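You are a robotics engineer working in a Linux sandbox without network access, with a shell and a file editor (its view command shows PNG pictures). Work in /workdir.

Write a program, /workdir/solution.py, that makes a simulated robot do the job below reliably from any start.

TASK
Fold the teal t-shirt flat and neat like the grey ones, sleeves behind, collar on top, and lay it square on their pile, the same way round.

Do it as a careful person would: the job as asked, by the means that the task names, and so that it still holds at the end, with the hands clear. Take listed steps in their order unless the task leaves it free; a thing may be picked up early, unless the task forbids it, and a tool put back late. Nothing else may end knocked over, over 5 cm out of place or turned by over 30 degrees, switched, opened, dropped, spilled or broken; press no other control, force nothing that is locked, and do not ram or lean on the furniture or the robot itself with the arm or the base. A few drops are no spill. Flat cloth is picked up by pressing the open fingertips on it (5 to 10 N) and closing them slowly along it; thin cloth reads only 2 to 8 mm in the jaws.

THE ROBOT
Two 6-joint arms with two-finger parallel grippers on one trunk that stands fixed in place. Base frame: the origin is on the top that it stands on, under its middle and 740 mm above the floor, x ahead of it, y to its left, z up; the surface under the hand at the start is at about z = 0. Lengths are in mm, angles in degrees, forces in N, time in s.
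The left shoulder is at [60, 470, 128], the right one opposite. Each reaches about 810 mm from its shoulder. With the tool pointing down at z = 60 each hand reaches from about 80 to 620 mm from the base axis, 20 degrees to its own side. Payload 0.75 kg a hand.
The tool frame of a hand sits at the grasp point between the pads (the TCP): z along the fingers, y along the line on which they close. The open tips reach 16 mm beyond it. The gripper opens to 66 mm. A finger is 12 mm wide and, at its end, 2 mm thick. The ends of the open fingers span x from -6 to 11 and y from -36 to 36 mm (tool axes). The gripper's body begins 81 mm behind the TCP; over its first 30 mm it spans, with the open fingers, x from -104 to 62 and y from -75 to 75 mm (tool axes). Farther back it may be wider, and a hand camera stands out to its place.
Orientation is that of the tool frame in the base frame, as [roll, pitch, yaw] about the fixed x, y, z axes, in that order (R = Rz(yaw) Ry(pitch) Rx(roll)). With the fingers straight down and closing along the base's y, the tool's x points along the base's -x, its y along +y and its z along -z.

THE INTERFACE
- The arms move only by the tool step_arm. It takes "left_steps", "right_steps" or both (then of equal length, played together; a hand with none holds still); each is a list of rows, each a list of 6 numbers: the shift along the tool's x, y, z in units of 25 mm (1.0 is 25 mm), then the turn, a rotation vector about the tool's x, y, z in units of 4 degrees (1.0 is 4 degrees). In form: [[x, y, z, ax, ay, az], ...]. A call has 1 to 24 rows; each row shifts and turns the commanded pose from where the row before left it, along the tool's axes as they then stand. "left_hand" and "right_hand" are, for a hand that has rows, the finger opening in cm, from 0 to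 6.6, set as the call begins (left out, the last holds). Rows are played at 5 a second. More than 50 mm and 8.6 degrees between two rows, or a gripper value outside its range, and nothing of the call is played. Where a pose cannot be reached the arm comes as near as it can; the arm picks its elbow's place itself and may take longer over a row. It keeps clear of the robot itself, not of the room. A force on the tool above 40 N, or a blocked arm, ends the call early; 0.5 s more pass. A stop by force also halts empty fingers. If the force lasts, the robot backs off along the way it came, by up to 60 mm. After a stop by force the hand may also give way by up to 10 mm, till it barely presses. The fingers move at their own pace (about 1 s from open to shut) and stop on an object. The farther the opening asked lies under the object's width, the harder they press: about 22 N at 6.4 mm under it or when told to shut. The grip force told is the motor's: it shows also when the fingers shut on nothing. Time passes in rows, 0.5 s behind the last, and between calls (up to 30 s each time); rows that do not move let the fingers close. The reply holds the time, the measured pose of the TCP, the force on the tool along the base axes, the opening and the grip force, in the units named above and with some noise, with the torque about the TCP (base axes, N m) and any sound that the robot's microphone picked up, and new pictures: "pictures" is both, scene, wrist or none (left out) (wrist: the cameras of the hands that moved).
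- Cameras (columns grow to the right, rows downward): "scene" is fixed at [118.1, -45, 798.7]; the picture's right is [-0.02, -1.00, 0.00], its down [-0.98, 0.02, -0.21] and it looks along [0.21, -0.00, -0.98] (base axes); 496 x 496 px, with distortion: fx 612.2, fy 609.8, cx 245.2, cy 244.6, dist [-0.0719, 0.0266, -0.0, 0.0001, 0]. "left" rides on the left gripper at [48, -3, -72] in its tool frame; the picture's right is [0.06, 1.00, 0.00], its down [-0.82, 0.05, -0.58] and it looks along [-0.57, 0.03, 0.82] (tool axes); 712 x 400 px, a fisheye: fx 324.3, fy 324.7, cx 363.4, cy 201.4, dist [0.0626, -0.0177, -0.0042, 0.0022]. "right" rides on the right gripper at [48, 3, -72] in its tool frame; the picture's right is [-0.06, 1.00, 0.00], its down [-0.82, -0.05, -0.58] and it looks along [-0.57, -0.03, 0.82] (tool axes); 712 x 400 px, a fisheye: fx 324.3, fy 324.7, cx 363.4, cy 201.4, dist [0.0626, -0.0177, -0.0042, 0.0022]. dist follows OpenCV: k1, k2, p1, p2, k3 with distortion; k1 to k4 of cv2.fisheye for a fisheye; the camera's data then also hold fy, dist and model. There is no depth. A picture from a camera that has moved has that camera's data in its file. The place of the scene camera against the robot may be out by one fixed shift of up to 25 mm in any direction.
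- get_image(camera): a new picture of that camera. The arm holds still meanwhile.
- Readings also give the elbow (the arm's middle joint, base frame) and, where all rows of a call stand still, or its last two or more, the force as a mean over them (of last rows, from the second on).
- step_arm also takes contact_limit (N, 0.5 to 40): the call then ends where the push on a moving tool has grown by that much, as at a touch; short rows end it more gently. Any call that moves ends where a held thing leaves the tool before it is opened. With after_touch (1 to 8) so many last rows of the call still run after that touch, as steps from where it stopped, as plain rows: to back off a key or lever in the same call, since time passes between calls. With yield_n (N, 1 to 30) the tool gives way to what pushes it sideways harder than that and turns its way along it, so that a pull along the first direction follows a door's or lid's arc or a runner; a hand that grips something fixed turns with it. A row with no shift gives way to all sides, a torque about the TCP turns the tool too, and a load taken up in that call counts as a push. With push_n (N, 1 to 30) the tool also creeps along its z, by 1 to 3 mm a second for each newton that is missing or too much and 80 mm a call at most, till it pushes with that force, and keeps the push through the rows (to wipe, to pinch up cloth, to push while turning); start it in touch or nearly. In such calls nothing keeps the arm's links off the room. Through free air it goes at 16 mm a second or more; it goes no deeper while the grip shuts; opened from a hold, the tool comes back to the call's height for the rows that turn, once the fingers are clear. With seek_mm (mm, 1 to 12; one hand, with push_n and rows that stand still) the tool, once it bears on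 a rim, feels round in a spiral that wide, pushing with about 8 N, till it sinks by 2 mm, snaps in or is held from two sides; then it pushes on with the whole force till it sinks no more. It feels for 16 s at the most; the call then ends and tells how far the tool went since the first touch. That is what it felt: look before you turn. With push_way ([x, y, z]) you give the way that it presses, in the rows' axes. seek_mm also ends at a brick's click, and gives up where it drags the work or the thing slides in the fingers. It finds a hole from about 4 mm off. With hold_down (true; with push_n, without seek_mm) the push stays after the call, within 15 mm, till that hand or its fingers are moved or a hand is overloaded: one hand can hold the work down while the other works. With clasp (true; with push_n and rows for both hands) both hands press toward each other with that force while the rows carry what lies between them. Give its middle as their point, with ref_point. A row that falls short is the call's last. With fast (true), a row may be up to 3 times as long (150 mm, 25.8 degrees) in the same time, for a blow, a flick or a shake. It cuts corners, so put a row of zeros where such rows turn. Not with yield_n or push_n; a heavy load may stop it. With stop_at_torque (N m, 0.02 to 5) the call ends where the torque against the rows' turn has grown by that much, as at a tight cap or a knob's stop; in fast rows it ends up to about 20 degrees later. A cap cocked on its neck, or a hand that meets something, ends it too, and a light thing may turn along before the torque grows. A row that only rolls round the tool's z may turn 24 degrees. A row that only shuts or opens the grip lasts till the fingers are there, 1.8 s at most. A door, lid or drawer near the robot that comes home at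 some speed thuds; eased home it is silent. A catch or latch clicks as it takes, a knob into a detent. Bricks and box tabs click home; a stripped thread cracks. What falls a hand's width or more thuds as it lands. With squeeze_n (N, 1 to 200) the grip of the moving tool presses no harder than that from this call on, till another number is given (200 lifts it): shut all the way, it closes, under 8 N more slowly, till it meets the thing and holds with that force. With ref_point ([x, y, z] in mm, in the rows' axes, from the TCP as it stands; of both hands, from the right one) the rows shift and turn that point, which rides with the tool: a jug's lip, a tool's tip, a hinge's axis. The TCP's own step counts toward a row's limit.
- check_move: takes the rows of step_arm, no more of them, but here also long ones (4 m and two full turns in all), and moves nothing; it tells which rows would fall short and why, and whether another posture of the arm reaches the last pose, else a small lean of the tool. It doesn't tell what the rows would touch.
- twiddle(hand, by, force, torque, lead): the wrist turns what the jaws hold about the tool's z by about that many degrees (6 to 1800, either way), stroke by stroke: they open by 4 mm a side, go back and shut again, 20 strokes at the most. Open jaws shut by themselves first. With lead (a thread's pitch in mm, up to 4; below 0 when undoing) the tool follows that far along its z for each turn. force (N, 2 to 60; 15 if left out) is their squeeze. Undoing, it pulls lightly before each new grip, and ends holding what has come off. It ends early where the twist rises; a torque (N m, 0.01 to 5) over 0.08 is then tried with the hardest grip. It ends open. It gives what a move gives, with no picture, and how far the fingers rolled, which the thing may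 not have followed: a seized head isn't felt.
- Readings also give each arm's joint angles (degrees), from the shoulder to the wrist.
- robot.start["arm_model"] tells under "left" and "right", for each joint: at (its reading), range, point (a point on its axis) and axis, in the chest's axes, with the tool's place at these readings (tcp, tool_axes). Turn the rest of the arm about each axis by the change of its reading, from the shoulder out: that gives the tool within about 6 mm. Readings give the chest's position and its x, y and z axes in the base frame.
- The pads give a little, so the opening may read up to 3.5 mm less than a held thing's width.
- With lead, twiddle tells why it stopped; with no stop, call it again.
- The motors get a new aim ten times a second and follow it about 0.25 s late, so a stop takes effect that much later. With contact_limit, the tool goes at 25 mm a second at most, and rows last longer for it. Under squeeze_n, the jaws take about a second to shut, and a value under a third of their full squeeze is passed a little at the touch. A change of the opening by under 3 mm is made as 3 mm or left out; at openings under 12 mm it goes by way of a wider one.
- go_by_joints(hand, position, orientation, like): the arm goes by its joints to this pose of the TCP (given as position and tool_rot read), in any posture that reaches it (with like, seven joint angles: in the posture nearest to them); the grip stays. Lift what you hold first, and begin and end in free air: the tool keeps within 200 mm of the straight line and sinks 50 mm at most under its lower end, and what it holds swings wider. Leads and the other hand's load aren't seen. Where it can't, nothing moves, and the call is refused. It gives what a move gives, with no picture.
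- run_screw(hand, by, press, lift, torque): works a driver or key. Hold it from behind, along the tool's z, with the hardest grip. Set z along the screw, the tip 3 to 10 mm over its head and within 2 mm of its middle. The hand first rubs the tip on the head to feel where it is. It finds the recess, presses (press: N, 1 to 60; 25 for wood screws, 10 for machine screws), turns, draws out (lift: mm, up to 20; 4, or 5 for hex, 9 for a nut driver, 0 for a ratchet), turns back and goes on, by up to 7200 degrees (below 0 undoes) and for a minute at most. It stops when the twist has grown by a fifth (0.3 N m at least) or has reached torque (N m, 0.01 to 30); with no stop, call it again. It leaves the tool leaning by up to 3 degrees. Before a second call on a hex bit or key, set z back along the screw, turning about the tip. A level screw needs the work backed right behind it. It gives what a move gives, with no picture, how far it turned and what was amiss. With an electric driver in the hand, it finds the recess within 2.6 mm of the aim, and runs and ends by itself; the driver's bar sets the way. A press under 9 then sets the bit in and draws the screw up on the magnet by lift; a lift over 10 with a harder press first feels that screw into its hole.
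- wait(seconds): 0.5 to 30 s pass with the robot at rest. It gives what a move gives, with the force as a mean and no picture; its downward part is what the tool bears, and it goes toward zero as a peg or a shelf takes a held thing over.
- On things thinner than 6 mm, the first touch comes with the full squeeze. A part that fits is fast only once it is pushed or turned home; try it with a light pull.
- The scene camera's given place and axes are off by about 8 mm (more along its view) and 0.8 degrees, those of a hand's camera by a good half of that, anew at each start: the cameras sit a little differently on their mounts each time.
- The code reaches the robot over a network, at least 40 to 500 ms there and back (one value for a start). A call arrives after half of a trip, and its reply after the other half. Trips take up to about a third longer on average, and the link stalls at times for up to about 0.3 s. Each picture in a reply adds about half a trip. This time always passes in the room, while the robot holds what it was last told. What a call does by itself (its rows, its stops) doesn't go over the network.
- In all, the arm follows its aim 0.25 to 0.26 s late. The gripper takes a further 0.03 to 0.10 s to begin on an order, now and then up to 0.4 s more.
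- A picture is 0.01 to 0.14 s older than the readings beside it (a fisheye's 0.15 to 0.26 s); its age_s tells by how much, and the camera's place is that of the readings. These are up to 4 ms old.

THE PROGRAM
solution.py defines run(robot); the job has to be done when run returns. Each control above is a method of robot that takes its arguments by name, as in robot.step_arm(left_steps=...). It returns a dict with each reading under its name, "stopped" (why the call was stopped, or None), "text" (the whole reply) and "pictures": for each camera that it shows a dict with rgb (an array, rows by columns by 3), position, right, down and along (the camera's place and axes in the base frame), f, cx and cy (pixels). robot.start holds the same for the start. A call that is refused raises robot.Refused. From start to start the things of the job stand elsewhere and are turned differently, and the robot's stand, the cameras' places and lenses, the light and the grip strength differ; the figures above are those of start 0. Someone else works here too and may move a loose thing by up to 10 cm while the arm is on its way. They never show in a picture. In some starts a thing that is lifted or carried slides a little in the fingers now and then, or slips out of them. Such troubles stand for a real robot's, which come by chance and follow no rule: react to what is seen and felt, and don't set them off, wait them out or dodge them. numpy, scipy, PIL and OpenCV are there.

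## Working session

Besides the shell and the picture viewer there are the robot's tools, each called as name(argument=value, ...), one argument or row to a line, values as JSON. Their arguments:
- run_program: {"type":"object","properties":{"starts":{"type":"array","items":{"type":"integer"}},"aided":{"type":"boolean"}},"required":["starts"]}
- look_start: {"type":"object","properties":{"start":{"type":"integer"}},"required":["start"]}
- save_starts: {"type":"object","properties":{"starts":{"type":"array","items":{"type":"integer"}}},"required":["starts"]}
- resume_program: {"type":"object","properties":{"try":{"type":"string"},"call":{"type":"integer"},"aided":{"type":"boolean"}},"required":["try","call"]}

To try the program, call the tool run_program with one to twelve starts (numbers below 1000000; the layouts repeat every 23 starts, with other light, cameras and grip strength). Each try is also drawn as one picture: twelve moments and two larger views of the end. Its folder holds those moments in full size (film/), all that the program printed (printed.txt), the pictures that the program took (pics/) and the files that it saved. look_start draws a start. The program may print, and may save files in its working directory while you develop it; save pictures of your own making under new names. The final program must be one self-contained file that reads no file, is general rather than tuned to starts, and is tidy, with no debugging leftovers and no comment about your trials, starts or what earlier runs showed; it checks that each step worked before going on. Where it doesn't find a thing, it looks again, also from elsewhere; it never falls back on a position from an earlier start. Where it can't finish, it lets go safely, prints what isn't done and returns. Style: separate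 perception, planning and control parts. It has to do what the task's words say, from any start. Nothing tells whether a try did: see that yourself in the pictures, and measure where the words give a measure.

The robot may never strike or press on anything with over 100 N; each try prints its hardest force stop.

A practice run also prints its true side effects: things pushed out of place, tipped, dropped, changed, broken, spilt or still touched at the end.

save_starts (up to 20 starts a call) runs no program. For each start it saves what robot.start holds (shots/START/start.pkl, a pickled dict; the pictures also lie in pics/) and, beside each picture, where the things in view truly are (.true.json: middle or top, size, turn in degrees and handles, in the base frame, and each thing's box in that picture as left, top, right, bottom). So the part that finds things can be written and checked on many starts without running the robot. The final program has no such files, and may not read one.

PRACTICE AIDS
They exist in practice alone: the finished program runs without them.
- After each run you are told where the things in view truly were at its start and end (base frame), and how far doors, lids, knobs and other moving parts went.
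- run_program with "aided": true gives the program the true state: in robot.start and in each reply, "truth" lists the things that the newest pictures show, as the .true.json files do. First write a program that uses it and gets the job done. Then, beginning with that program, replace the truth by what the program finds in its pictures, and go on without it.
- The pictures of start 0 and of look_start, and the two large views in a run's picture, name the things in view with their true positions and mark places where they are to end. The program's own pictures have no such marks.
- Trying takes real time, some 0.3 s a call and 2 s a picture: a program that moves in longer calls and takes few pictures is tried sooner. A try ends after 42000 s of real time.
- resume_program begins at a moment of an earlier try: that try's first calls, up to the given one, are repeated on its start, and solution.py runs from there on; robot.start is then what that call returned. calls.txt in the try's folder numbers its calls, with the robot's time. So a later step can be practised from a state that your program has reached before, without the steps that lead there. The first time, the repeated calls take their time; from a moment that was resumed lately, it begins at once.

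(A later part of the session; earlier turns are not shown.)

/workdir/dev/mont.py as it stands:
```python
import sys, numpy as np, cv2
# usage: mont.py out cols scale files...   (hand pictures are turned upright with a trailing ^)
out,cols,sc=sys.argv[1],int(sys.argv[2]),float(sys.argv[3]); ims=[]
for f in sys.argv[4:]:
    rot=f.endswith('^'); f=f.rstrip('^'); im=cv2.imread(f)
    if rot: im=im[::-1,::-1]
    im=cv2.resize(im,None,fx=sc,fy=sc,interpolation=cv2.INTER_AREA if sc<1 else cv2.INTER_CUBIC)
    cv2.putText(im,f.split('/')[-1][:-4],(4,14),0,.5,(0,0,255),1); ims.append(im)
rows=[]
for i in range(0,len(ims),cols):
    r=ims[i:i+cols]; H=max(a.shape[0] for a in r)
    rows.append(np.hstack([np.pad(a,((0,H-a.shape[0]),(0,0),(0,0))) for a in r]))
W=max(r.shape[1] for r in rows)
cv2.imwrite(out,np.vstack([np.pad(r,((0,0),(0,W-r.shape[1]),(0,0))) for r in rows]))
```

```bash
cd /workdir && cat dev/lib.py dev/ops.py dev/e13.py && cat dev/v.sh dev/trip.sh && ls runs | tail -5 && cat runs/018*/calls.txt | cut -c1-150
```

```text
import time, pickle
import numpy as np, cv2
from scipy.spatial.transform import Rotation as Rot, Slerp
from PIL import Image

HANDS=('left','right')
def rpy(a): return Rot.from_euler('xyz',a,degrees=True).as_matrix()
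def rz(d): return Rot.from_euler('z',d,degrees=True).as_matrix()
DOWN=np.diag([-1.,1.,-1.])
def tool(yaw=0.,pitch=0.,roll=0.):
    """yaw about base z; pitch>0: fingers point toward the yawed +x; roll>0: fingers point toward yawed +y"""
    return rz(yaw)@Rot.from_euler('x',roll,degrees=True).as_matrix()@Rot.from_euler('y',-pitch,degrees=True).as_matrix()@DOWN
def A(*a): return np.array(a,float)

class Bot:
    def __init__(s,robot,cmd=None):
        s.r=robot; s.last=robot.start; s.n=0; s.t0=time.time()
        s.cmd={h:s.meas(h) for h in HANDS}
        s.log={}
        import glob
        if s.last['clock']==0:
            for h in HANDS: s.cmd[h]=(s.cmd[h][0],tool(0))
        else:
            for f in sorted(glob.glob('/workdir/runs/*/cmds.pkl')):
                d=pickle.load(open(f,'rb'))
                if s.key() in d: s.cmd=d[s.key()]; print('cmd from',f)
    def key(s): return (s.last['clock'],tuple(s.last['left_position']),tuple(s.last['right_position']))
    def save(s):
        s.log[s.key()]=dict(s.cmd); pickle.dump(s.log,open('cmds.pkl','wb'))
    def meas(s,h): return np.array(s.last[h+'_position'],float), rpy(s.last[h+'_tool_rot'])
    def show(s,tag):
        o=f"[{s.n}] {tag} t={s.last['clock']} rt={time.time()-s.t0:.0f} stop={s.last['stopped']}"
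        for h in HANDS:
            p,R=s.meas(h); cp,cR=s.cmd[h]
            o+=f"\n    {h[0]} tip={np.round(p+16*R[:,2])} e={np.round(p-cp)} F={np.round(s.last[h+'_force'])} gap={s.last[h+'_finger_gap']} gf={s.last[h+'_gripper_force']}"
        print(o,flush=True)
    def call(s,name,tag='',**k):
        r=getattr(s.r,name)(**k); s.n+=1
        if 'left_position' in r or 'right_position' in r: s.last={**s.last,**r}
        s.save()
        if tag is not None: s.show(tag or name)
        for ln in r.get('text','').split('\n'):
            if not ln.startswith(('left_','right_','clock','chest','left joints','right joints')) and name!='get_image': print('   TEXT',ln[:300])
        return r
    def rows(s,h,poses):
        p,R=s.cmd[h]; out=[]
        for q,Q in poses:
            out.append([*(R.T@(q-p)/25),*(Rot.from_matrix(R.T@Q).as_rotvec(degrees=True)/4)]); p,R=q,Q
        s.cmd[h]=(np.array(p,float),R)
        return [[float(v) for v in r] for r in out]
    def play(s,paths,tag='',**k):
        n=len(next(iter(paths.values())))
        paths={h:[reachable(h,*x) for x in pp] for h,pp in paths.items()}
        paths=s.path(paths,48,8.4); n=len(next(iter(paths.values())))
        for h,pp in paths.items():
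            q=np.array([joints(h,*x) for x in pp])
            if np.abs(q[:,5]).max()>172 or q[:,4].max()>124 or np.abs(q[:,3]).max()>172: print('   JOINT WARN',h,q.min(0).round(),q.max(0).round())
        for i in range(0,n,24):
            kk=dict(k)
            if i+24<n: kk.pop('pictures',None)
            for h,pp in paths.items(): kk[h+'_steps']=s.rows(h,pp[i:i+24])
            r=s.call('step_arm',tag,**kk)
            if r['stopped'] or 'out of reach' in r['text'] or 'short by' in r['text']:
                raise RuntimeError('call ended early')
        return r
    def path(s,ways,step=40.,turn=8.):
        """ways: hand -> list of (p,R); same count for both"""
        cur={h:s.cmd[h] for h in ways}; out={h:[] for h in ways}
        for i in range(len(next(iter(ways.values())))):
            n=1; tg={}
            for h in ways:
                q,Q=ways[h][i]; q=cur[h][0] if q is None else np.array(q,float); Q=cur[h][1] if Q is None else Q
                tg[h]=(q,Q)
                n=max(n,int(np.ceil(np.linalg.norm(q-cur[h][0])/step)),int(np.ceil(np.degrees(Rot.from_matrix(cur[h][1].T@Q).magnitude())/turn)))
            for h in ways:
                p,R=cur[h]; q,Q=tg[h]; rv=Rot.from_matrix(R.T@Q).as_rotvec()
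                out[h]+=[(p+(q-p)*j/n,R@Rot.from_rotvec(rv*j/n).as_matrix()) for j in range(1,n+1)]
                cur[h]=tg[h]
        return out
    def go(s,tag='',left=None,right=None,step=40.,turn=8.,hold=0,**k):
        ways={h:(w if isinstance(w,list) else [w]) for h,w in (('left',left),('right',right)) if w is not None}
        P=s.path(ways,step,turn)
        for h in P: P[h]+=[P[h][-1]]*hold
        return s.play(P,tag,**k)
    def still(s,hands,n,tag='',**k):
        return s.play({h:[s.cmd[h]]*n for h in hands},tag,**k)
    def pic(s,cam):
        r=s.call('get_image',None,camera=cam); return r['pictures'][cam]
    def sync(s,h): s.cmd[h]=s.meas(h)
    def settle(s,tg,tag='settle',n=1,**k):
        """shift the command by the measured error; the tracked command is then the target"""
        for _ in range(n):
            for h,(q,Q) in tg.items():
                s.cmd[h]=(s.meas(h)[0],s.cmd[h][1])
            r=s.go(tag,**{h:(q,Q) for h,(q,Q) in tg.items()},step=15,**k)
        return r
    def pinch(s,tg,gap=3.0,force=6,zt=4.,pics=None,slow=False):
        """tg: hand -> (xy of the tips, R)"""
        hs=list(tg)
        at=lambda h,z:(A(*tg[h][0][:2],z)-16*tg[h][1][:,2],tg[h][1])
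        s.go('over',**{h:at(h,zt+50) for h in hs},**{h+'_hand':gap for h in hs})
        s.go('low',**{h:at(h,zt+12) for h in hs},step=15)
        s.settle({h:at(h,zt+5) for h in hs})
        k={'pictures':pics} if pics else {}
        s.still(hs,4,'press',push_n=force,**k)
        r=s.still(hs,3,'close',**({'push_n':force} if slow else {}),**{h+'_hand':0 for h in hs})
        for h in hs: s.cmd[h]=(s.meas(h)[0]+7*s.cmd[h][1][:,2],s.cmd[h][1])
        s.save()
        return r
    def tip(s,h):
        p,R=s.meas(h); return p+16*R[:,2]
    def truth(s,r=None):
        for t in (r or s.last).get('truth',[]):
            if t['name'].startswith('teal'):
                print('   TRUTH',str({k:v for k,v in t.items() if k not in('name','box','corners')}).replace('.0,',',').replace('.0]',']')); return t
def T(xyz,R): return (np.array(xyz,float)-16*R[:,2],R)
def unit(v): return np.array(v,float)/np.linalg.norm(v)
def shirt_frame(t):
    c=np.array(t['own_corners'],float)[:,:2]; hem=(c[0]+c[1])/2; n=np.array(t['neck'],float)[:2]
    a=unit(hem-n); return n,a,A(-a[1],a[0]),np.linalg.norm(hem-n),np.degrees(np.arctan2(a[1],a[0]))

SH={'left':A(60,470,128),'right':A(60,-470,128)}
def reachable(h,p,R,lim=590.):
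    tip=p+16*R[:,2]; d=tip-SH[h]; ax=unit([d[1],-d[0],0])
    def ok(a):
        Q=Rot.from_rotvec(ax*a).as_matrix()@R
        return np.linalg.norm(tip-216*Q[:,2]-SH[h])<=lim+.01 and joints(h,tip-16*Q[:,2],Q)[4]<=116.01
    if ok(0): return p,R
    hi=.1
    while not ok(hi) and hi<1.7: hi+=.1
    if hi>=1.7: print('   UNREACHABLE',h,tip)
    lo=hi-.1
    for _ in range(8):
        m=(lo+hi)/2; lo,hi=(lo,m) if ok(m) else (m,hi)
    Q=Rot.from_rotvec(ax*hi).as_matrix()@R
    return tip-16*Q[:,2],Q
def joints(h,p,R):
    w=p-200*R[:,2]-SH[h]; az=np.arctan2(w[1],w[0]); d=np.linalg.norm(w); L1,L2,off=306.,300.,np.radians(11.2)
    a=np.arccos(np.clip((L1*L1+d*d-L2*L2)/(2*L1*d),-1,1)); e=np.pi-np.arccos(np.clip((L1*L1+L2*L2-d*d)/(2*L1*L2),-1,1))
    up=np.arctan2(np.hypot(w[0],w[1]),w[2])-a
    F=Rot.from_euler('ZY',[az,up+e]).as_matrix()
    j5,j6,j7=Rot.from_matrix(F.T@R).as_euler('ZYZ')
    sg=-1 if h=='left' else 1
    return np.degrees([sg*az,up-off,e+off,sg*j5,j6,sg*j7])
def pair(c,ang,z,D,pl=0,pr=0,roll=0):
    """left hand at +D/2 along ang, right at -D/2; closing across; roll>0 points the fingers to the left of ang"""
    d=A(np.cos(np.radians(ang)),np.sin(np.radians(ang)))
    return T([*(c+d*D/2),z],tool(ang-180,pl,-roll)),T([*(c-d*D/2),z],tool(ang,pr,roll))
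def seq(b,tag,L_,**k):
    r=b.go(tag,left=[x[0] for x in L_],right=[x[1] for x in L_],**k); b.truth(r); return r
def across(c,ang,z,D,pl=0,pr=0,lean=0):
    """hands either side of an axis ang (collar->hem); closing along the axis; lean>0: fingers point toward the collar; pl, pr>0: fingers point inward"""
    n=A(-np.sin(np.radians(ang)),np.cos(np.radians(ang)))
    return T([*(c+n*D/2),z],tool(ang-90,pl,-lean)),T([*(c-n*D/2),z],tool(ang-90,-pr,-lean))
def e2(a): return A(np.cos(np.radians(a)),np.sin(np.radians(a)))
def tow(g0,h0,g1,h1,L=200.,n=24,k=.35):
    a0=g0-L*e2(h0); a1=g1-L*e2(h1); d=np.linalg.norm(a1-a0)*k
    c=[a0,a0+d*e2(h0),a1-d*e2(h1),a1]; out=[]
    for t in np.linspace(0,1,400):
        p=(1-t)**3*c[0]+3*t*(1-t)**2*c[1]+3*t*t*(1-t)*c[2]+t**3*c[3]
        v=(1-t)**2*(c[1]-c[0])+2*t*(1-t)*(c[2]-c[1])+t*t*(c[3]-c[2])
        out.append([*(p+L*unit(v)),np.degrees(np.arctan2(v[1],v[0]))])
    out=np.array(out); s=np.r_[0,np.cumsum(np.linalg.norm(np.diff(out[:,:2],axis=0),axis=1))]
    return np.array([np.interp(np.linspace(0,s[-1],n+1),s,out[:,i]) for i in range(3)]).T
def look(h,target,dist,az,el):
    """pose whose hand camera looks at target from azimuth az (direction of view) and elevation el"""
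    R=tool(az,90-el-35); return (np.array(target)-dist*(R@unit([-.57,0,.82]))-R@A(48,0,-72),R)

def sym(c,ang,z,D,inward=0,lean=0):
    """hands either side of an axis ang, closing along it, cameras outside/inside mirrored; lean>0: fingers point along +ang"""
    n=e2(ang+90)
    return T([*(c+n*D/2),z],tool(ang-90,inward,lean)),T([*(c-n*D/2),z],tool(ang+90,inward,-lean))
def need(h,xy,az,z=4.,lim=588.):
    """smallest pitch about the closing axis with which the hand reaches xy"""
    for p in range(0,61):
        if np.linalg.norm(A(*xy,z)-216*tool(az,p)[:,2]-SH[h])<=lim: return p
    return 60
def spin(axis,deg): return Rot.from_rotvec(A(*axis[:2],0)/np.linalg.norm(axis[:2])*np.radians(deg)).as_matrix()
PARK=dict(left=T([240,400,200],tool(-45)),right=T([200,-450,330],tool(45)))
def g1(b,t,y=-140):
    n,a,l,L,yaw=shirt_frame(t)
    ps=n+a*32+l*110; ph=n+a*(L-20)+l*97
    D=np.linalg.norm(ph-ps)-2; ang0=np.degrees(np.arctan2(*(ph-ps)[::-1]))
    pl=need('left',ph,yaw-10); pr=-10; print('pitch',pl,pr)
    def P(c,ang,z,pl,pr,twl=0,twr=0,lean=0):
        d=e2(ang)*D/2
        return T([*(c+d),z],tool(ang+twl,pl,lean)),T([*(c-d),z],tool(ang+twr,pr,lean))
    b.go('pre',left=T([*(ph-A(60,-30)),130],tool(yaw-10,pl)),right=T([*(ps+A(40,-80)),130],tool(yaw+10,pr)))
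    b.pinch({'left':(ph,tool(yaw-10,pl)),'right':(ps,tool(yaw+10,pr))},gap=2.6)
    c=(ps+ph)/2
    seq(b,'lift',[P(c-l*15,ang0,40,pl,pr,-10,10),P(A(330,c[1]-70),ang0+20,200,10,0,-10,0),P(A(290,-80),60,350,0,0,-25,0),P(A(230,y),90,410,-10,10,-30,0)],step=40)
    seq(b,'near',[P(A(85,y),90,400,-10,10,-30,0)],step=25,hold=2,pictures='both')
    seq(b,'lay1',[P(A(85,y),90,370,-10,10,-30,0),P(A(285,y),90,180,-10,0,0,0,20)],step=25)
    seq(b,'lay2',[P(A(450,y),90,32,-25,0,0,0,20),P(A(487,y),89.5,12,-25,0,0,0,20)],step=25,pictures='both')
    b.still(HANDS,2,'open',left_hand=2.6,right_hand=2.6)
    return seq(b,'up',[P(A(490,y),90,60,-25,0,0,0,15),(PARK['left'],PARK['right'])],pictures='scene')
def fold2(b,t):
    c=np.array(t['own_corners'],float)[:,:2]; hc,tip=c[0],c[3]; neck=A(*t['neck'][:2])
    ang=89.; a=e2(ang); m=e2(ang+90)
    cd=unit(0.875*a-0.48*m); sd=unit(0.48*a+0.875*m); md=unit(0.48*a-0.875*m)
    G={'left':(hc-22*a-5*m,m),'right':(tip+24*cd-1*sd,sd)}
    az={h:np.degrees(np.arctan2(*G[h][1][::-1])) for h in HANDS}
    def R(h,lean,tw=0): return spin(a,lean)@(tool(az[h]+90+tw) if h=='left' else tool(az[h]-90+tw))
    b.pinch({h:(G[h][0],R(h,0)) for h in HANDS},gap=3.4,pics='both')
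    fold={'right':neck+122*m,'left':neck+100*m}
    ways={h:[] for h in HANDS}
    for ph in np.linspace(0,np.pi,13)[1:]:
        for h in HANDS:
            g=G[h][0]; r_=(g-fold[h])@m; k=ph/np.pi
            ways[h].append(T([*(g+m*(r_*(np.cos(ph)-1)+14*k)),4+(13 if h=='right' else 10)*k+.8*r_*np.sin(ph)],R(h,30*k,50*k if h=='right' else 0)))
    r=b.go('fold2',**ways,step=20,pictures='both'); b.truth(r)
    b.still(HANDS,2,'open',left_hand=1.6,right_hand=1.6)
    tips={h:b.cmd[h][0]+16*b.cmd[h][1][:,2] for h in HANDS}
    r=b.go('sweep',left=T(tips['left']+A(*(-25*m),0),R('left',10)),right=T(tips['right']+A(*(55*md),0),R('right',10,50)),step=10,pictures='both'); b.truth(r)
    up={h:(b.cmd[h][0]+A(0,0,60),None) for h in HANDS}
    r=b.go('up',left=[up['left'],PARK['left']],right=[up['right'],PARK['right']],pictures='both'); b.truth(r); return r
def run(robot):
    b=Bot(robot)
    r=g1(b,b.truth(robot.start))
    fold2(b,b.truth(r) or {'neck':[386,-375,0],'own_corners':[[232,111,0],[0,0,0],[0,0,0],[127,-268,0]]})
#!/bin/bash
# v.sh RUN count scale : montage of the last <count> picture sets that have all three cameras; ortho of the last scene
R=$(ls -d /workdir/runs/$1_*); N=""
for n in $(ls $R/pics | grep scene.png | cut -c1-3); do [ -f $R/pics/${n}_left.png ] && [ -f $R/pics/${n}_right.png ] && N="$N $((10#$n))"; done
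N=$(echo $N | tr ' ' '\n' | tail -$2); echo sets $N; /workdir/dev/trip.sh $1 $3 $N
echo scenes $(ls $R/pics | grep scene.png | cut -c1-3)
#!/bin/bash
# trip.sh run scale n1 n2 ... : scene, left, right for each picture number
R=$(ls -d /workdir/runs/$1_*); S=$2; shift; shift; F=""
for n in "$@"; do n=$(printf %03d $n); F="$F $R/pics/${n}_scene.png $R/pics/${n}_left.png^ $R/pics/${n}_right.png^"; done
rm -f /workdir/tmp/a.png; python3 /workdir/dev/mont.py /workdir/tmp/a.png 3 $S $F
014_start13
015_start13
016_start13
017_start13
018_start13
1 2.2 s step_arm
2 3.4 s step_arm
3 4.6 s step_arm
4 5.4 s step_arm
5 6.7 s step_arm
6 12.7 s step_arm
7 17.3 s step_arm
8 19.5 s step_arm
9 22.9 s step_arm
10 25.7 s step_arm
11 27.6 s step_arm
12 32.1 s step_arm
13 34.5 s step_arm
14 35.7 s step_arm
15 36.5 s step_arm
16 37.8 s step_arm
17 39.5 s step_arm
18 44.9 s step_arm
19 47.0 s step_arm
20 48.8 s step_arm
21 52.1 s step_arm
```

```bash
cd /workdir && dev/v.sh 018 4 0.9; ls runs/018*/pics | head -80
```

```text
sets 18 20 22 23
scenes 000 010 012 014 018 020 022 023
000_left.json
000_left.png
000_right.json
000_right.png
000_scene.json
000_scene.png
010_left.json
010_left.png
010_right.json
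010_right.png
010_scene.json
010_scene.png
012_left.json
012_left.png
012_right.json
012_right.png
012_scene.json
012_scene.png
014_scene.json
014_scene.png
018_left.json
018_left.png
018_right.json
018_right.png
018_scene.json
018_scene.png
020_left.json
020_left.png
020_right.json
020_right.png
020_scene.json
020_scene.png
022_left.json
022_left.png
022_right.json
022_right.png
022_scene.json
022_scene.png
023_left.json
023_left.png
023_right.json
023_right.png
023_scene.json
023_scene.png
```

View /workdir/tmp/a.png

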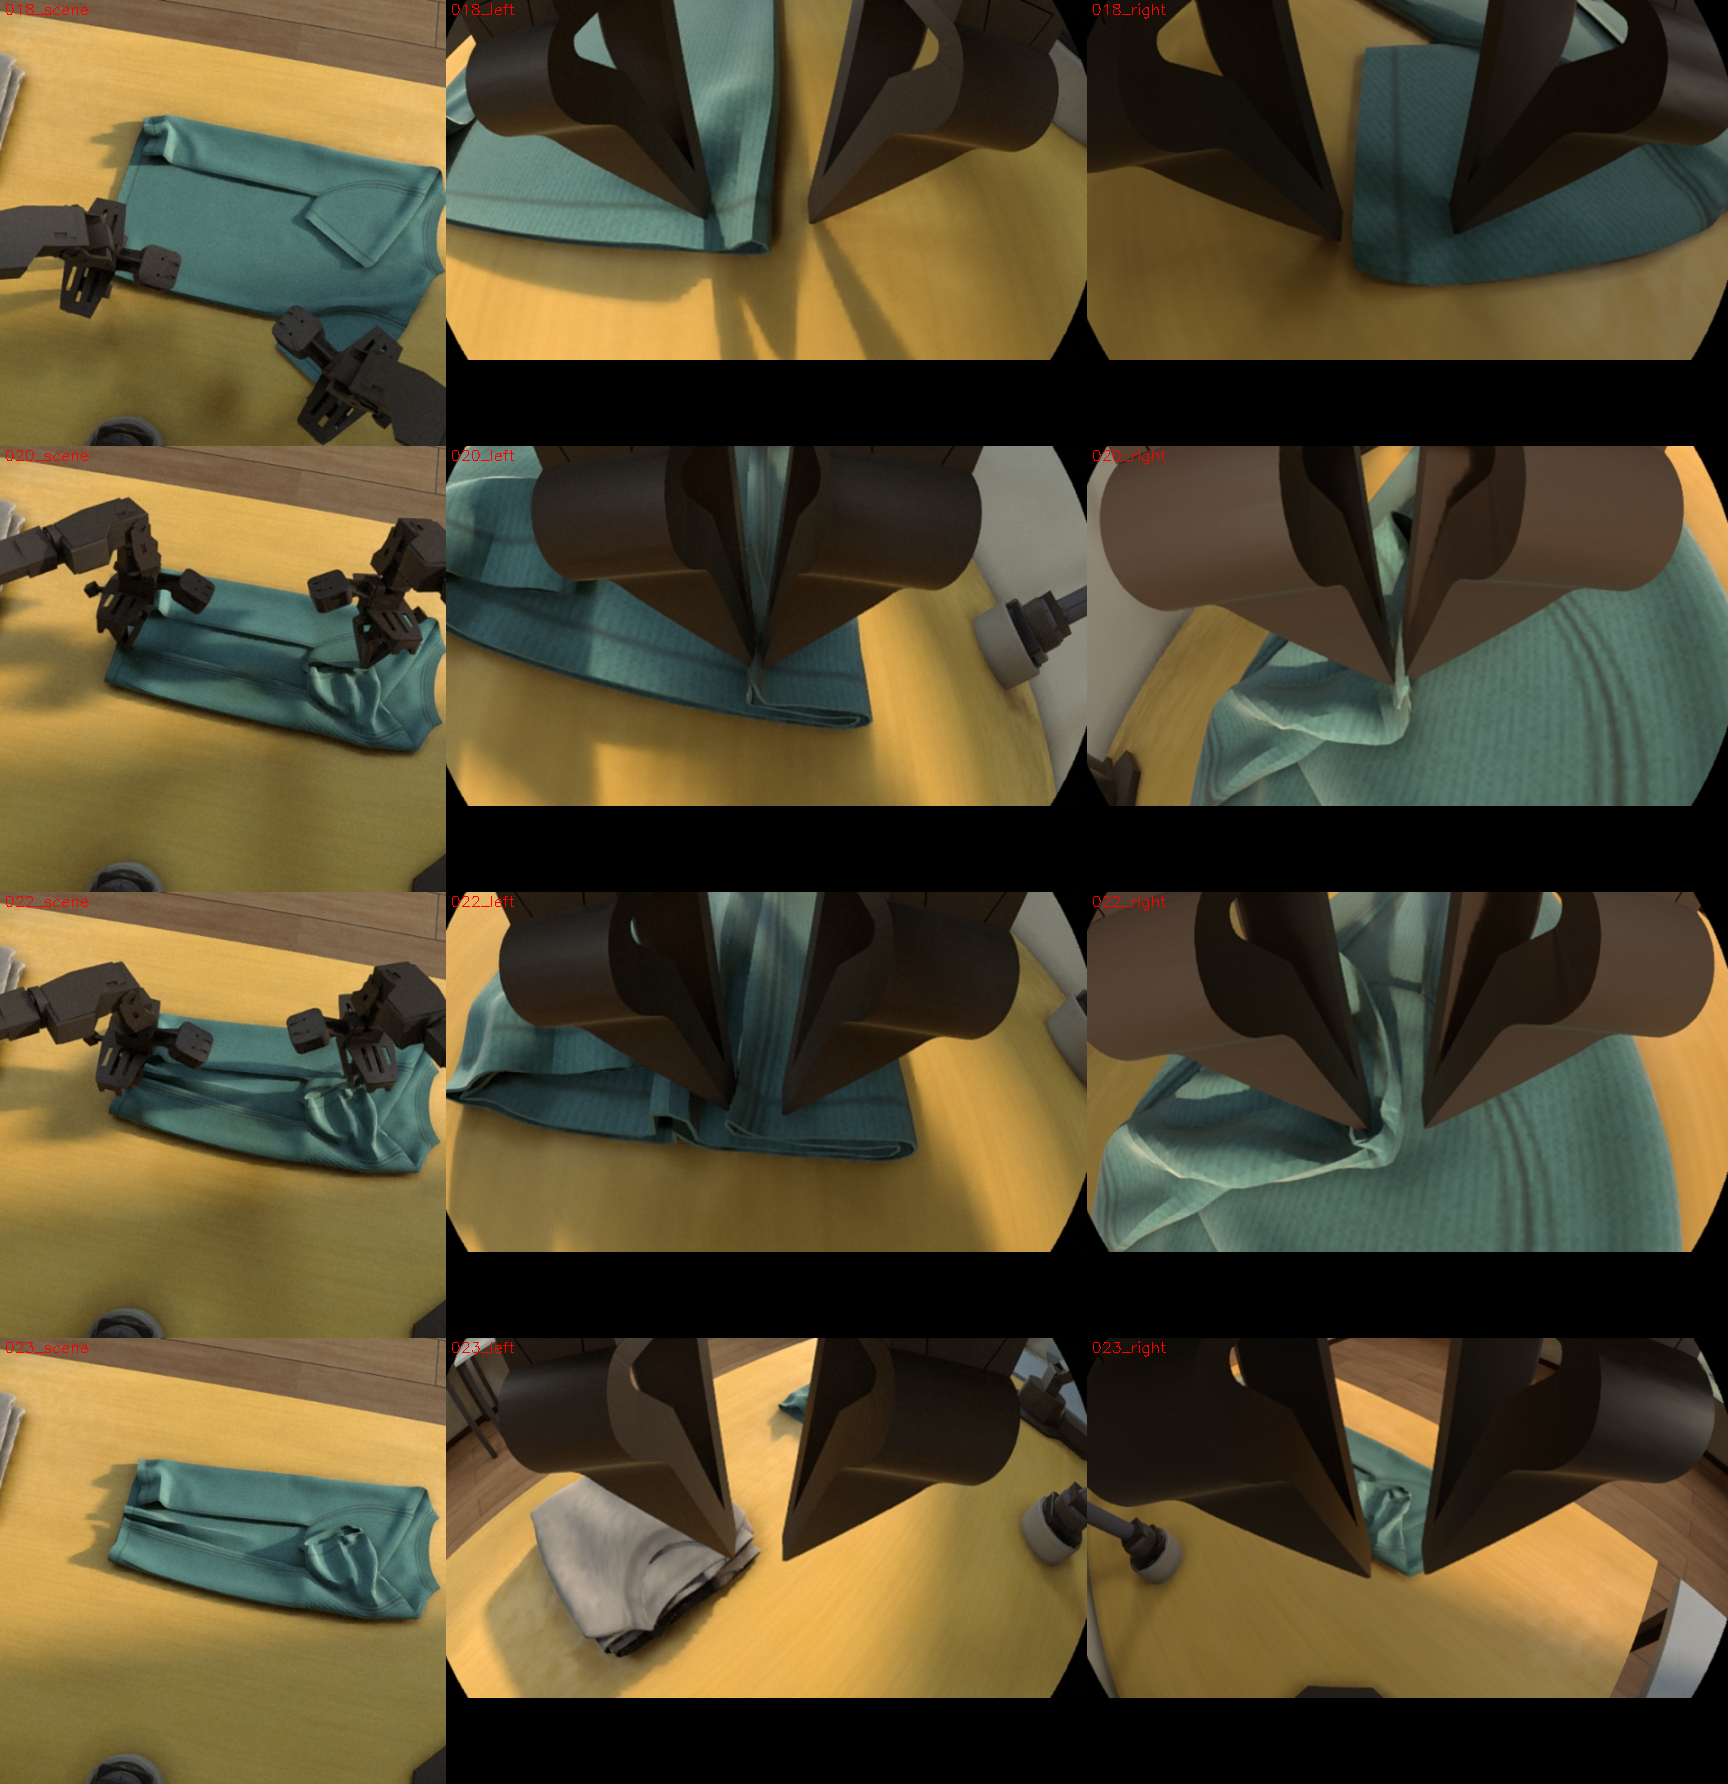

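View /workdir/start0/pics/000_scene.png

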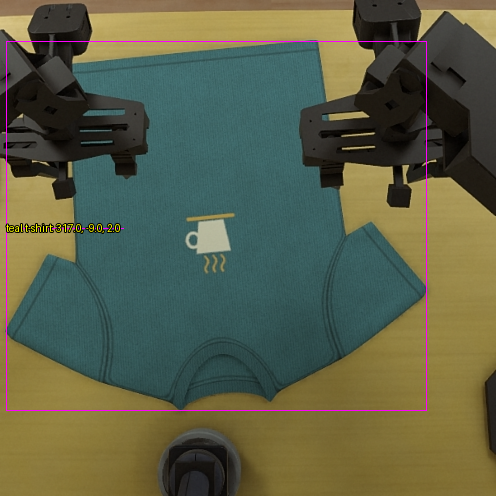

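```bash
cd /workdir && cat dev/mont.py dev/ortho.py; for r in 009 010 011; do ls runs/${r}_*; ls runs/${r}_*/pics | grep png | tr '\n' ' '; done; cat dev/e7.py 2>/dev/null | head -60; ls dev
```

```text
import sys, numpy as np, cv2
# usage: mont.py out cols scale files...   (hand pictures are turned upright with a trailing ^)
out,cols,sc=sys.argv[1],int(sys.argv[2]),float(sys.argv[3]); ims=[]
for f in sys.argv[4:]:
    rot=f.endswith('^'); f=f.rstrip('^'); im=cv2.imread(f)
    if rot: im=im[::-1,::-1]
    im=cv2.resize(im,None,fx=sc,fy=sc,interpolation=cv2.INTER_AREA if sc<1 else cv2.INTER_CUBIC)
    cv2.putText(im,f.split('/')[-1][:-4],(4,14),0,.5,(0,0,255),1); ims.append(im)
rows=[]
for i in range(0,len(ims),cols):
    r=ims[i:i+cols]; H=max(a.shape[0] for a in r)
    rows.append(np.hstack([np.pad(a,((0,H-a.shape[0]),(0,0),(0,0))) for a in r]))
W=max(r.shape[1] for r in rows)
cv2.imwrite(out,np.vstack([np.pad(r,((0,0),(0,W-r.shape[1]),(0,0))) for r in rows]))
import sys, json, glob, numpy as np, cv2
def project(cam,P):
    d=P-np.array(cam['position']); X=d@np.array(cam['right']); Y=d@np.array(cam['down']); Z=d@np.array(cam['along'])
    k=cam['dist']
    if cam['model']=='fisheye':
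        r=np.hypot(X,Y)+1e-9; t=np.arctan2(r,Z); td=t*(1+k[0]*t**2+k[1]*t**4+k[2]*t**6+k[3]*t**8); x=X/r*td; y=Y/r*td
        x=np.where(t<1.35,x,1e3)
    else:
        x=X/Z; y=Y/Z; r2=x*x+y*y; g=1+k[0]*r2+k[1]*r2*r2; x=x*g; y=y*g
    return cam['f']*x+cam['cx'],cam['fy']*y+cam['cy']
def ortho(f,x0,x1,y0,y1,z=4,res=1.):
    cam=json.load(open(f[:-4]+'.json')); im=cv2.imread(f)
    xs=np.arange(x1,x0,-res); ys=np.arange(y1,y0,-res); X,Y=np.meshgrid(xs,ys,indexing='ij')
    u,v=project(cam,np.stack([X,Y,0*X+z],-1))
    o=cv2.remap(im,u.astype('f4'),v.astype('f4'),cv2.INTER_CUBIC)
    for x in range(int(np.ceil(x0/100))*100,int(x1),100):
        cv2.putText(o,str(x),(0,int((x1-x)/res)),0,.4,(0,0,255))
        for y in range(int(np.ceil(y0/100))*100,int(y1),100):
            cv2.drawMarker(o,(int((y1-y)/res),int((x1-x)/res)),(0,0,255),0,6)
            cv2.putText(o,str(y),(int((y1-y)/res),10),0,.4,(0,0,255))
    cv2.putText(o,f.split('/')[-1][:-4],(30,o.shape[0]-5),0,.45,(255,255,255))
    return o
if __name__=='__main__':
    # ortho.py x0 x1 y0 y1 z res run:name ...
    a=[float(v) for v in sys.argv[1:7]]; ims=[]
    for s in sys.argv[7:]:
        r,n=s.split(':'); ims.append(ortho(glob.glob(f'/workdir/runs/{r}_*/pics/{n}.png')[0],*a))
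    c=max(1,1500//ims[0].shape[1]); c=min(c,len(ims))
    while len(ims)%c: ims.append(0*ims[0])
    cv2.imwrite('/workdir/tmp/o.png',np.vstack([np.hstack(ims[i:i+c]) for i in range(0,len(ims),c)]))
calls.txt
cmds.pkl
film
film.png
pics
printed.txt
solution.py
017_left.png 017_right.png 017_scene.png 025_left.png 025_right.png 025_scene.png 026_left.png 026_right.png 026_scene.png 027_left.png 027_right.png 027_scene.png 029_left.png 029_right.png 029_scene.png calls.txt
cmds.pkl
film
film.png
pics
printed.txt
solution.py
032_left.png 032_right.png 032_scene.png 041_left.png 041_right.png 041_scene.png 042_left.png 042_right.png 042_scene.png 043_left.png 043_right.png 043_scene.png 044_left.png 044_right.png 044_scene.png 047_left.png 047_right.png 047_scene.png calls.txt
cmds.pkl
film
film.png
pics
printed.txt
solution.py
051_left.png 051_right.png 051_scene.png 060_left.png 060_scene.png 061_right.png 062_left.png 062_scene.png 063_right.png 064_left.png 064_scene.png 065_right.png 066_left.png 066_scene.png 067_right.png 071_left.png 071_scene.png 072_right.png def run(robot):
    b=Bot(robot)
    t=b.truth(robot.start); n,a,l,L,yaw=shirt_frame(t)
    D=320; c=n+a*(L-16)
    L_,R_=sym(c,yaw,0,D,25)
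    seq(b,'pre',[sym(c-A(100,0),yaw,150,D+100,10)])
    b.pinch({'left':(c+l*D/2,L_[1]),'right':(c-l*D/2,R_[1])})
    seq(b,'lift',[sym(c-a*30,yaw,50,D,25),sym(A(400,-20),0,230,D,25),sym(A(250,0),0,420,D,30),sym(A(250,0),0,530,D,40,20)],step=45,pictures='both')
    seq(b,'out',[sym(A(570,0),0,530,D,40,50)],step=35,hold=3,pictures='both')
    seq(b,'lay1',[sym(A(565,0),0,490,D,40,50),sym(A(350,0),0,275,D,25,40)],step=30,pictures='both')
    seq(b,'lay2',[sym(A(130,0),0,50,D,10,25),sym(A(110,0),0,15,D,10,25)],step=30)
    b.still(HANDS,2,'open',left_hand=2.5,right_hand=2.5)
    seq(b,'up',[sym(A(100,0),0,70,D+40,10,25),sym(A(280,0),0,220,800,0,0)],pictures='both')
dry.py
e1.py
e10.py
e11.py
e12.py
e13.py
e2.py
e3.py
e4.py
e5.py
e6.py
e7.py
e8.py
e9.py
last.sh
lib.py
mont.py
ops.py
ortho.py
trip.sh
v.sh
```

```bash
cd /workdir && python3 - <<'E'
import json,glob
for s in range(23):
    fs=glob.glob(f'shots/{s}/pics/*.true.json'); o={}
    for f in fs:
        d=json.load(open(f))
        for t in (d if isinstance(d,list) else d.get('things',d)):
            o[t['name']]=t
    print(s,{k:(v.get('middle') or v.get('top')) for k,v in o.items()})
E
cat shots/13/pics/*scene.true.json | head -80
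```

```text
0 {'teal t-shirt': None, 'folded grey t-shirt': None}
1 {'teal t-shirt': None, 'folded grey t-shirt': None}
2 {'teal t-shirt': None, 'folded grey t-shirt': None}
3 {'teal t-shirt': None, 'folded grey t-shirt': None}
4 {'teal t-shirt': None, 'folded grey t-shirt': None}
5 {'teal t-shirt': None, 'folded grey t-shirt': None}
6 {'teal t-shirt': None, 'folded grey t-shirt': None}
7 {'teal t-shirt': None, 'folded grey t-shirt': None}
8 {'teal t-shirt': None, 'folded grey t-shirt': None}
9 {'teal t-shirt': None, 'folded grey t-shirt': None}
10 {'teal t-shirt': None, 'folded grey t-shirt': None}
11 {'teal t-shirt': None, 'folded grey t-shirt': None}
12 {'teal t-shirt': None, 'folded grey t-shirt': None}
13 {'teal t-shirt': None, 'folded grey t-shirt': None}
14 {'teal t-shirt': None, 'folded grey t-shirt': None}
15 {'teal t-shirt': None, 'folded grey t-shirt': None}
16 {'teal t-shirt': None, 'folded grey t-shirt': None}
17 {'teal t-shirt': None, 'folded grey t-shirt': None}
18 {'teal t-shirt': None, 'folded grey t-shirt': None}
19 {'teal t-shirt': None, 'folded grey t-shirt': None}
20 {'teal t-shirt': None, 'folded grey t-shirt': None}
21 {'teal t-shirt': None, 'folded grey t-shirt': None}
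22 {'teal t-shirt': None, 'folded grey t-shirt': None}
{"time_s": 0.0, "things": [{"name": "teal t-shirt", "centre": [319.0, -33.0, 2.0], "corners": [[577.0, -217.0, 2.0], [580.0, 147.0, 3.0], [194.0, 242.0, 3.0], [190.0, -306.0, 3.0]], "top_z": 8.0, "own_corners": [[577.0, -217.0, 2.0], [580.0, 147.0, 3.0], [194.0, 242.0, 3.0], [190.0, -306.0, 3.0]], "lies_open": 1.0, "neck": [95.0, -31.0, 2.0], "box": [-3, 72, 425, 455]}, {"name": "folded grey t-shirt", "centre": [430.0, 408.0, 31.0], "size": [215.0, 244.0, 21.0], "yaw": 91.0, "tilt": 0, "foot_top_z": [21.0, 41.0], "box": [-10, 142, -4, 170]}, {"name": "folded grey t-shirt", "centre": [422.0, 403.0, 10.0], "size": [215.0, 244.0, 21.0], "yaw": 89.0, "tilt": 0, "foot_top_z": [-2.0, 22.0], "box": [-10, 136, 9, 201]}]}
```

```bash
cd /workdir; python3 dev/mont.py tmp/a.png 4 0.8 runs/009*/pics/029_scene.png runs/010*/pics/04[1-7]_scene.png runs/011*/pics/06[0246]_scene.png runs/011*/pics/071_scene.png; grep -h TRUTH runs/010*/printed.txt | tail -3 | cut -c1-400
```

```text
   TRUTH {'centre': [269, 42, 50], 'top_z': 157, 'own_corners': [[200, -53, 2], [220, 150, 1], [242, 40, 6], [255, 12, 5]], 'lies_open': 0.22, 'neck': [164, 38, 2]}
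   TRUTH {'centre': [320, 39, 17], 'top_z': 49, 'own_corners': [[211, -57, 2], [229, 150, 8], [252, 35, 8], [263, 9, 6]], 'lies_open': 0.3, 'neck': [193, 31, 5]}
   TRUTH {'centre': [320, 40, 16], 'top_z': 47, 'own_corners': [[211, -57, 2], [228, 150, 7], [252, 35, 8], [263, 10, 5]], 'lies_open': 0.31, 'neck': [193, 30, 3]}
```

View /workdir/tmp/a.png

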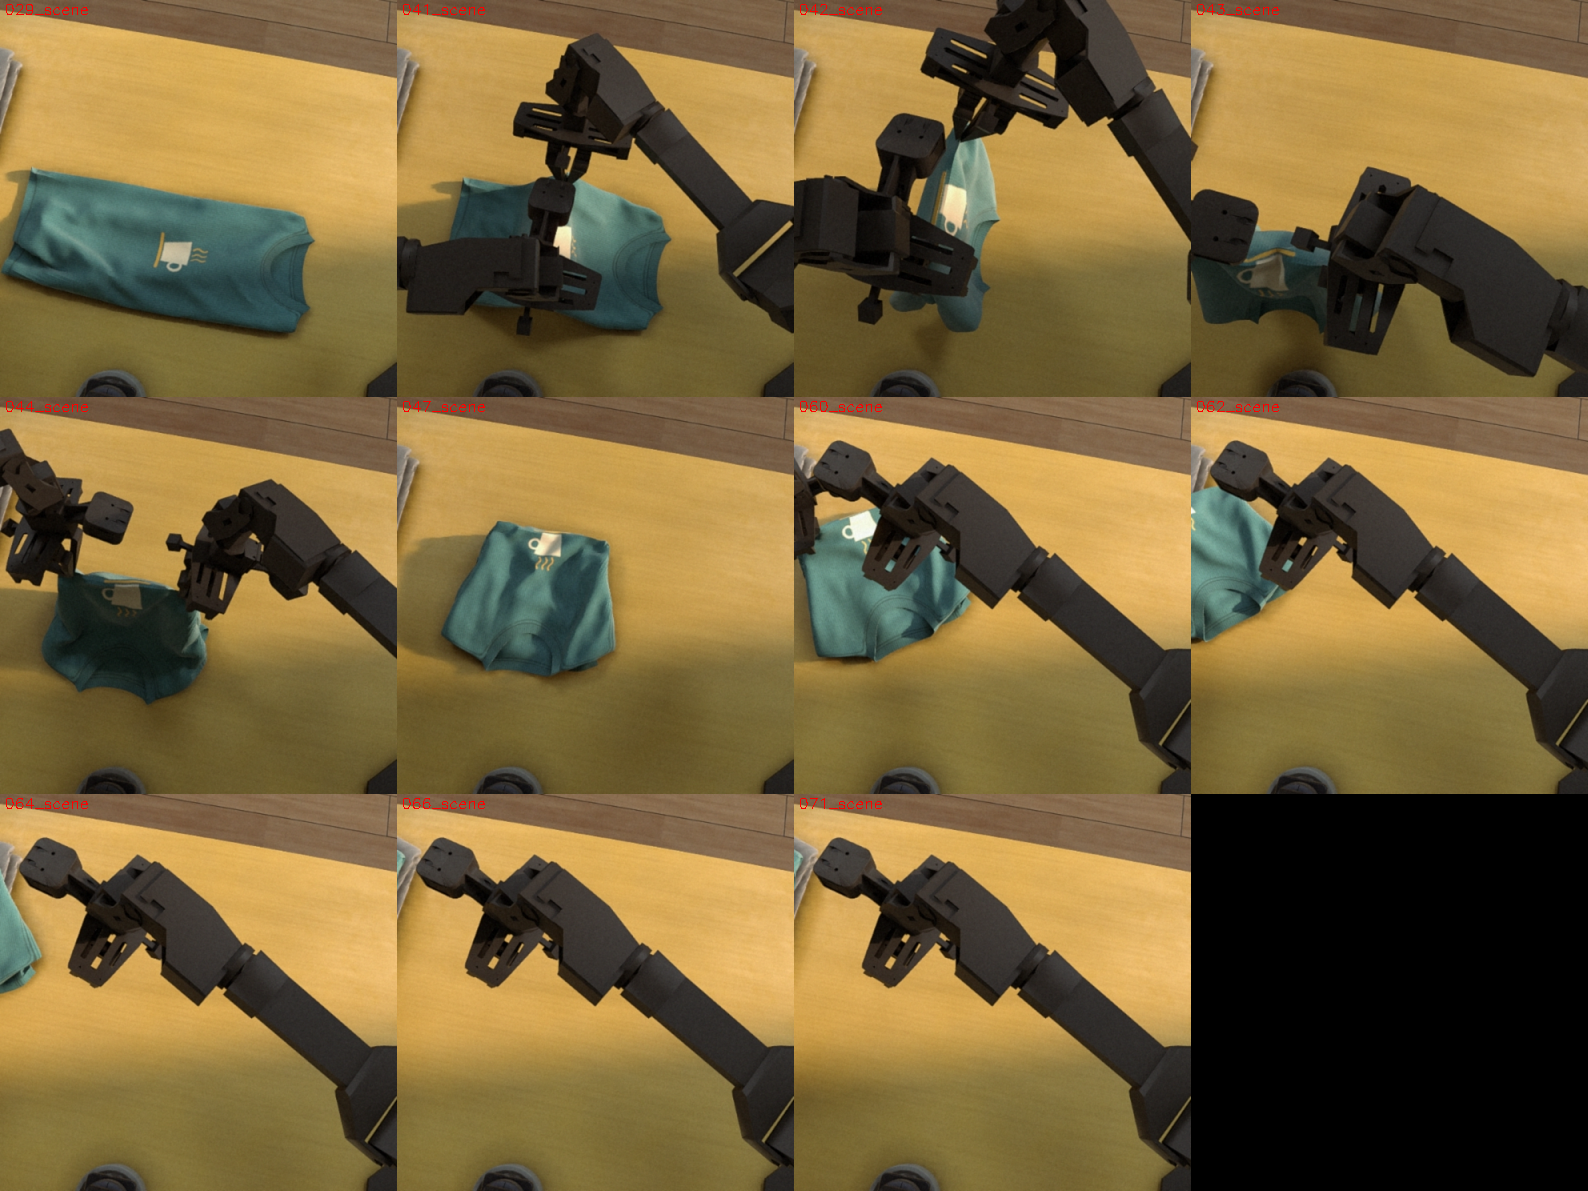

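```bash
cd /workdir && python3 - <<'E'
import json,glob
for s in range(23):
    o=set()
    for f in glob.glob(f'shots/{s}/pics/*.true.json'):
        for t in json.load(open(f))['things']:
            if 'grey' in t['name'] and t['centre'][2]>20: o.add((tuple(t['centre']),t['yaw']))
    print(s,o)
E
```

```text
0 {((430.0, 408.0, 31.0), 91.0)}
1 {((430.0, 408.0, 31.0), 91.0)}
2 {((430.0, 408.0, 31.0), 91.0)}
3 {((430.0, 408.0, 31.0), 91.0)}
4 {((430.0, 408.0, 31.0), 91.0)}
5 {((430.0, 358.0, 31.0), 91.0)}
6 {((430.0, 408.0, 31.0), 91.0)}
7 {((430.0, 408.0, 31.0), 91.0)}
8 {((430.0, 408.0, 31.0), 91.0)}
9 {((430.0, 458.0, 31.0), 91.0)}
10 {((430.0, 408.0, 31.0), 91.0)}
11 {((430.0, 408.0, 31.0), 91.0)}
12 {((430.0, 358.0, 31.0), 91.0)}
13 {((430.0, 408.0, 31.0), 91.0)}
14 {((430.0, 358.0, 31.0), 91.0)}
15 {((430.0, 408.0, 31.0), 91.0)}
16 {((430.0, 458.0, 31.0), 91.0)}
17 {((430.0, 458.0, 31.0), 91.0)}
18 {((430.0, 408.0, 31.0), 91.0)}
19 {((430.0, 508.0, 31.0), 91.0)}
20 {((380.0, 408.0, 31.0), 91.0)}
21 {((430.0, 408.0, 31.0), 91.0)}
22 {((430.0, 508.0, 31.0), 91.0)}
```

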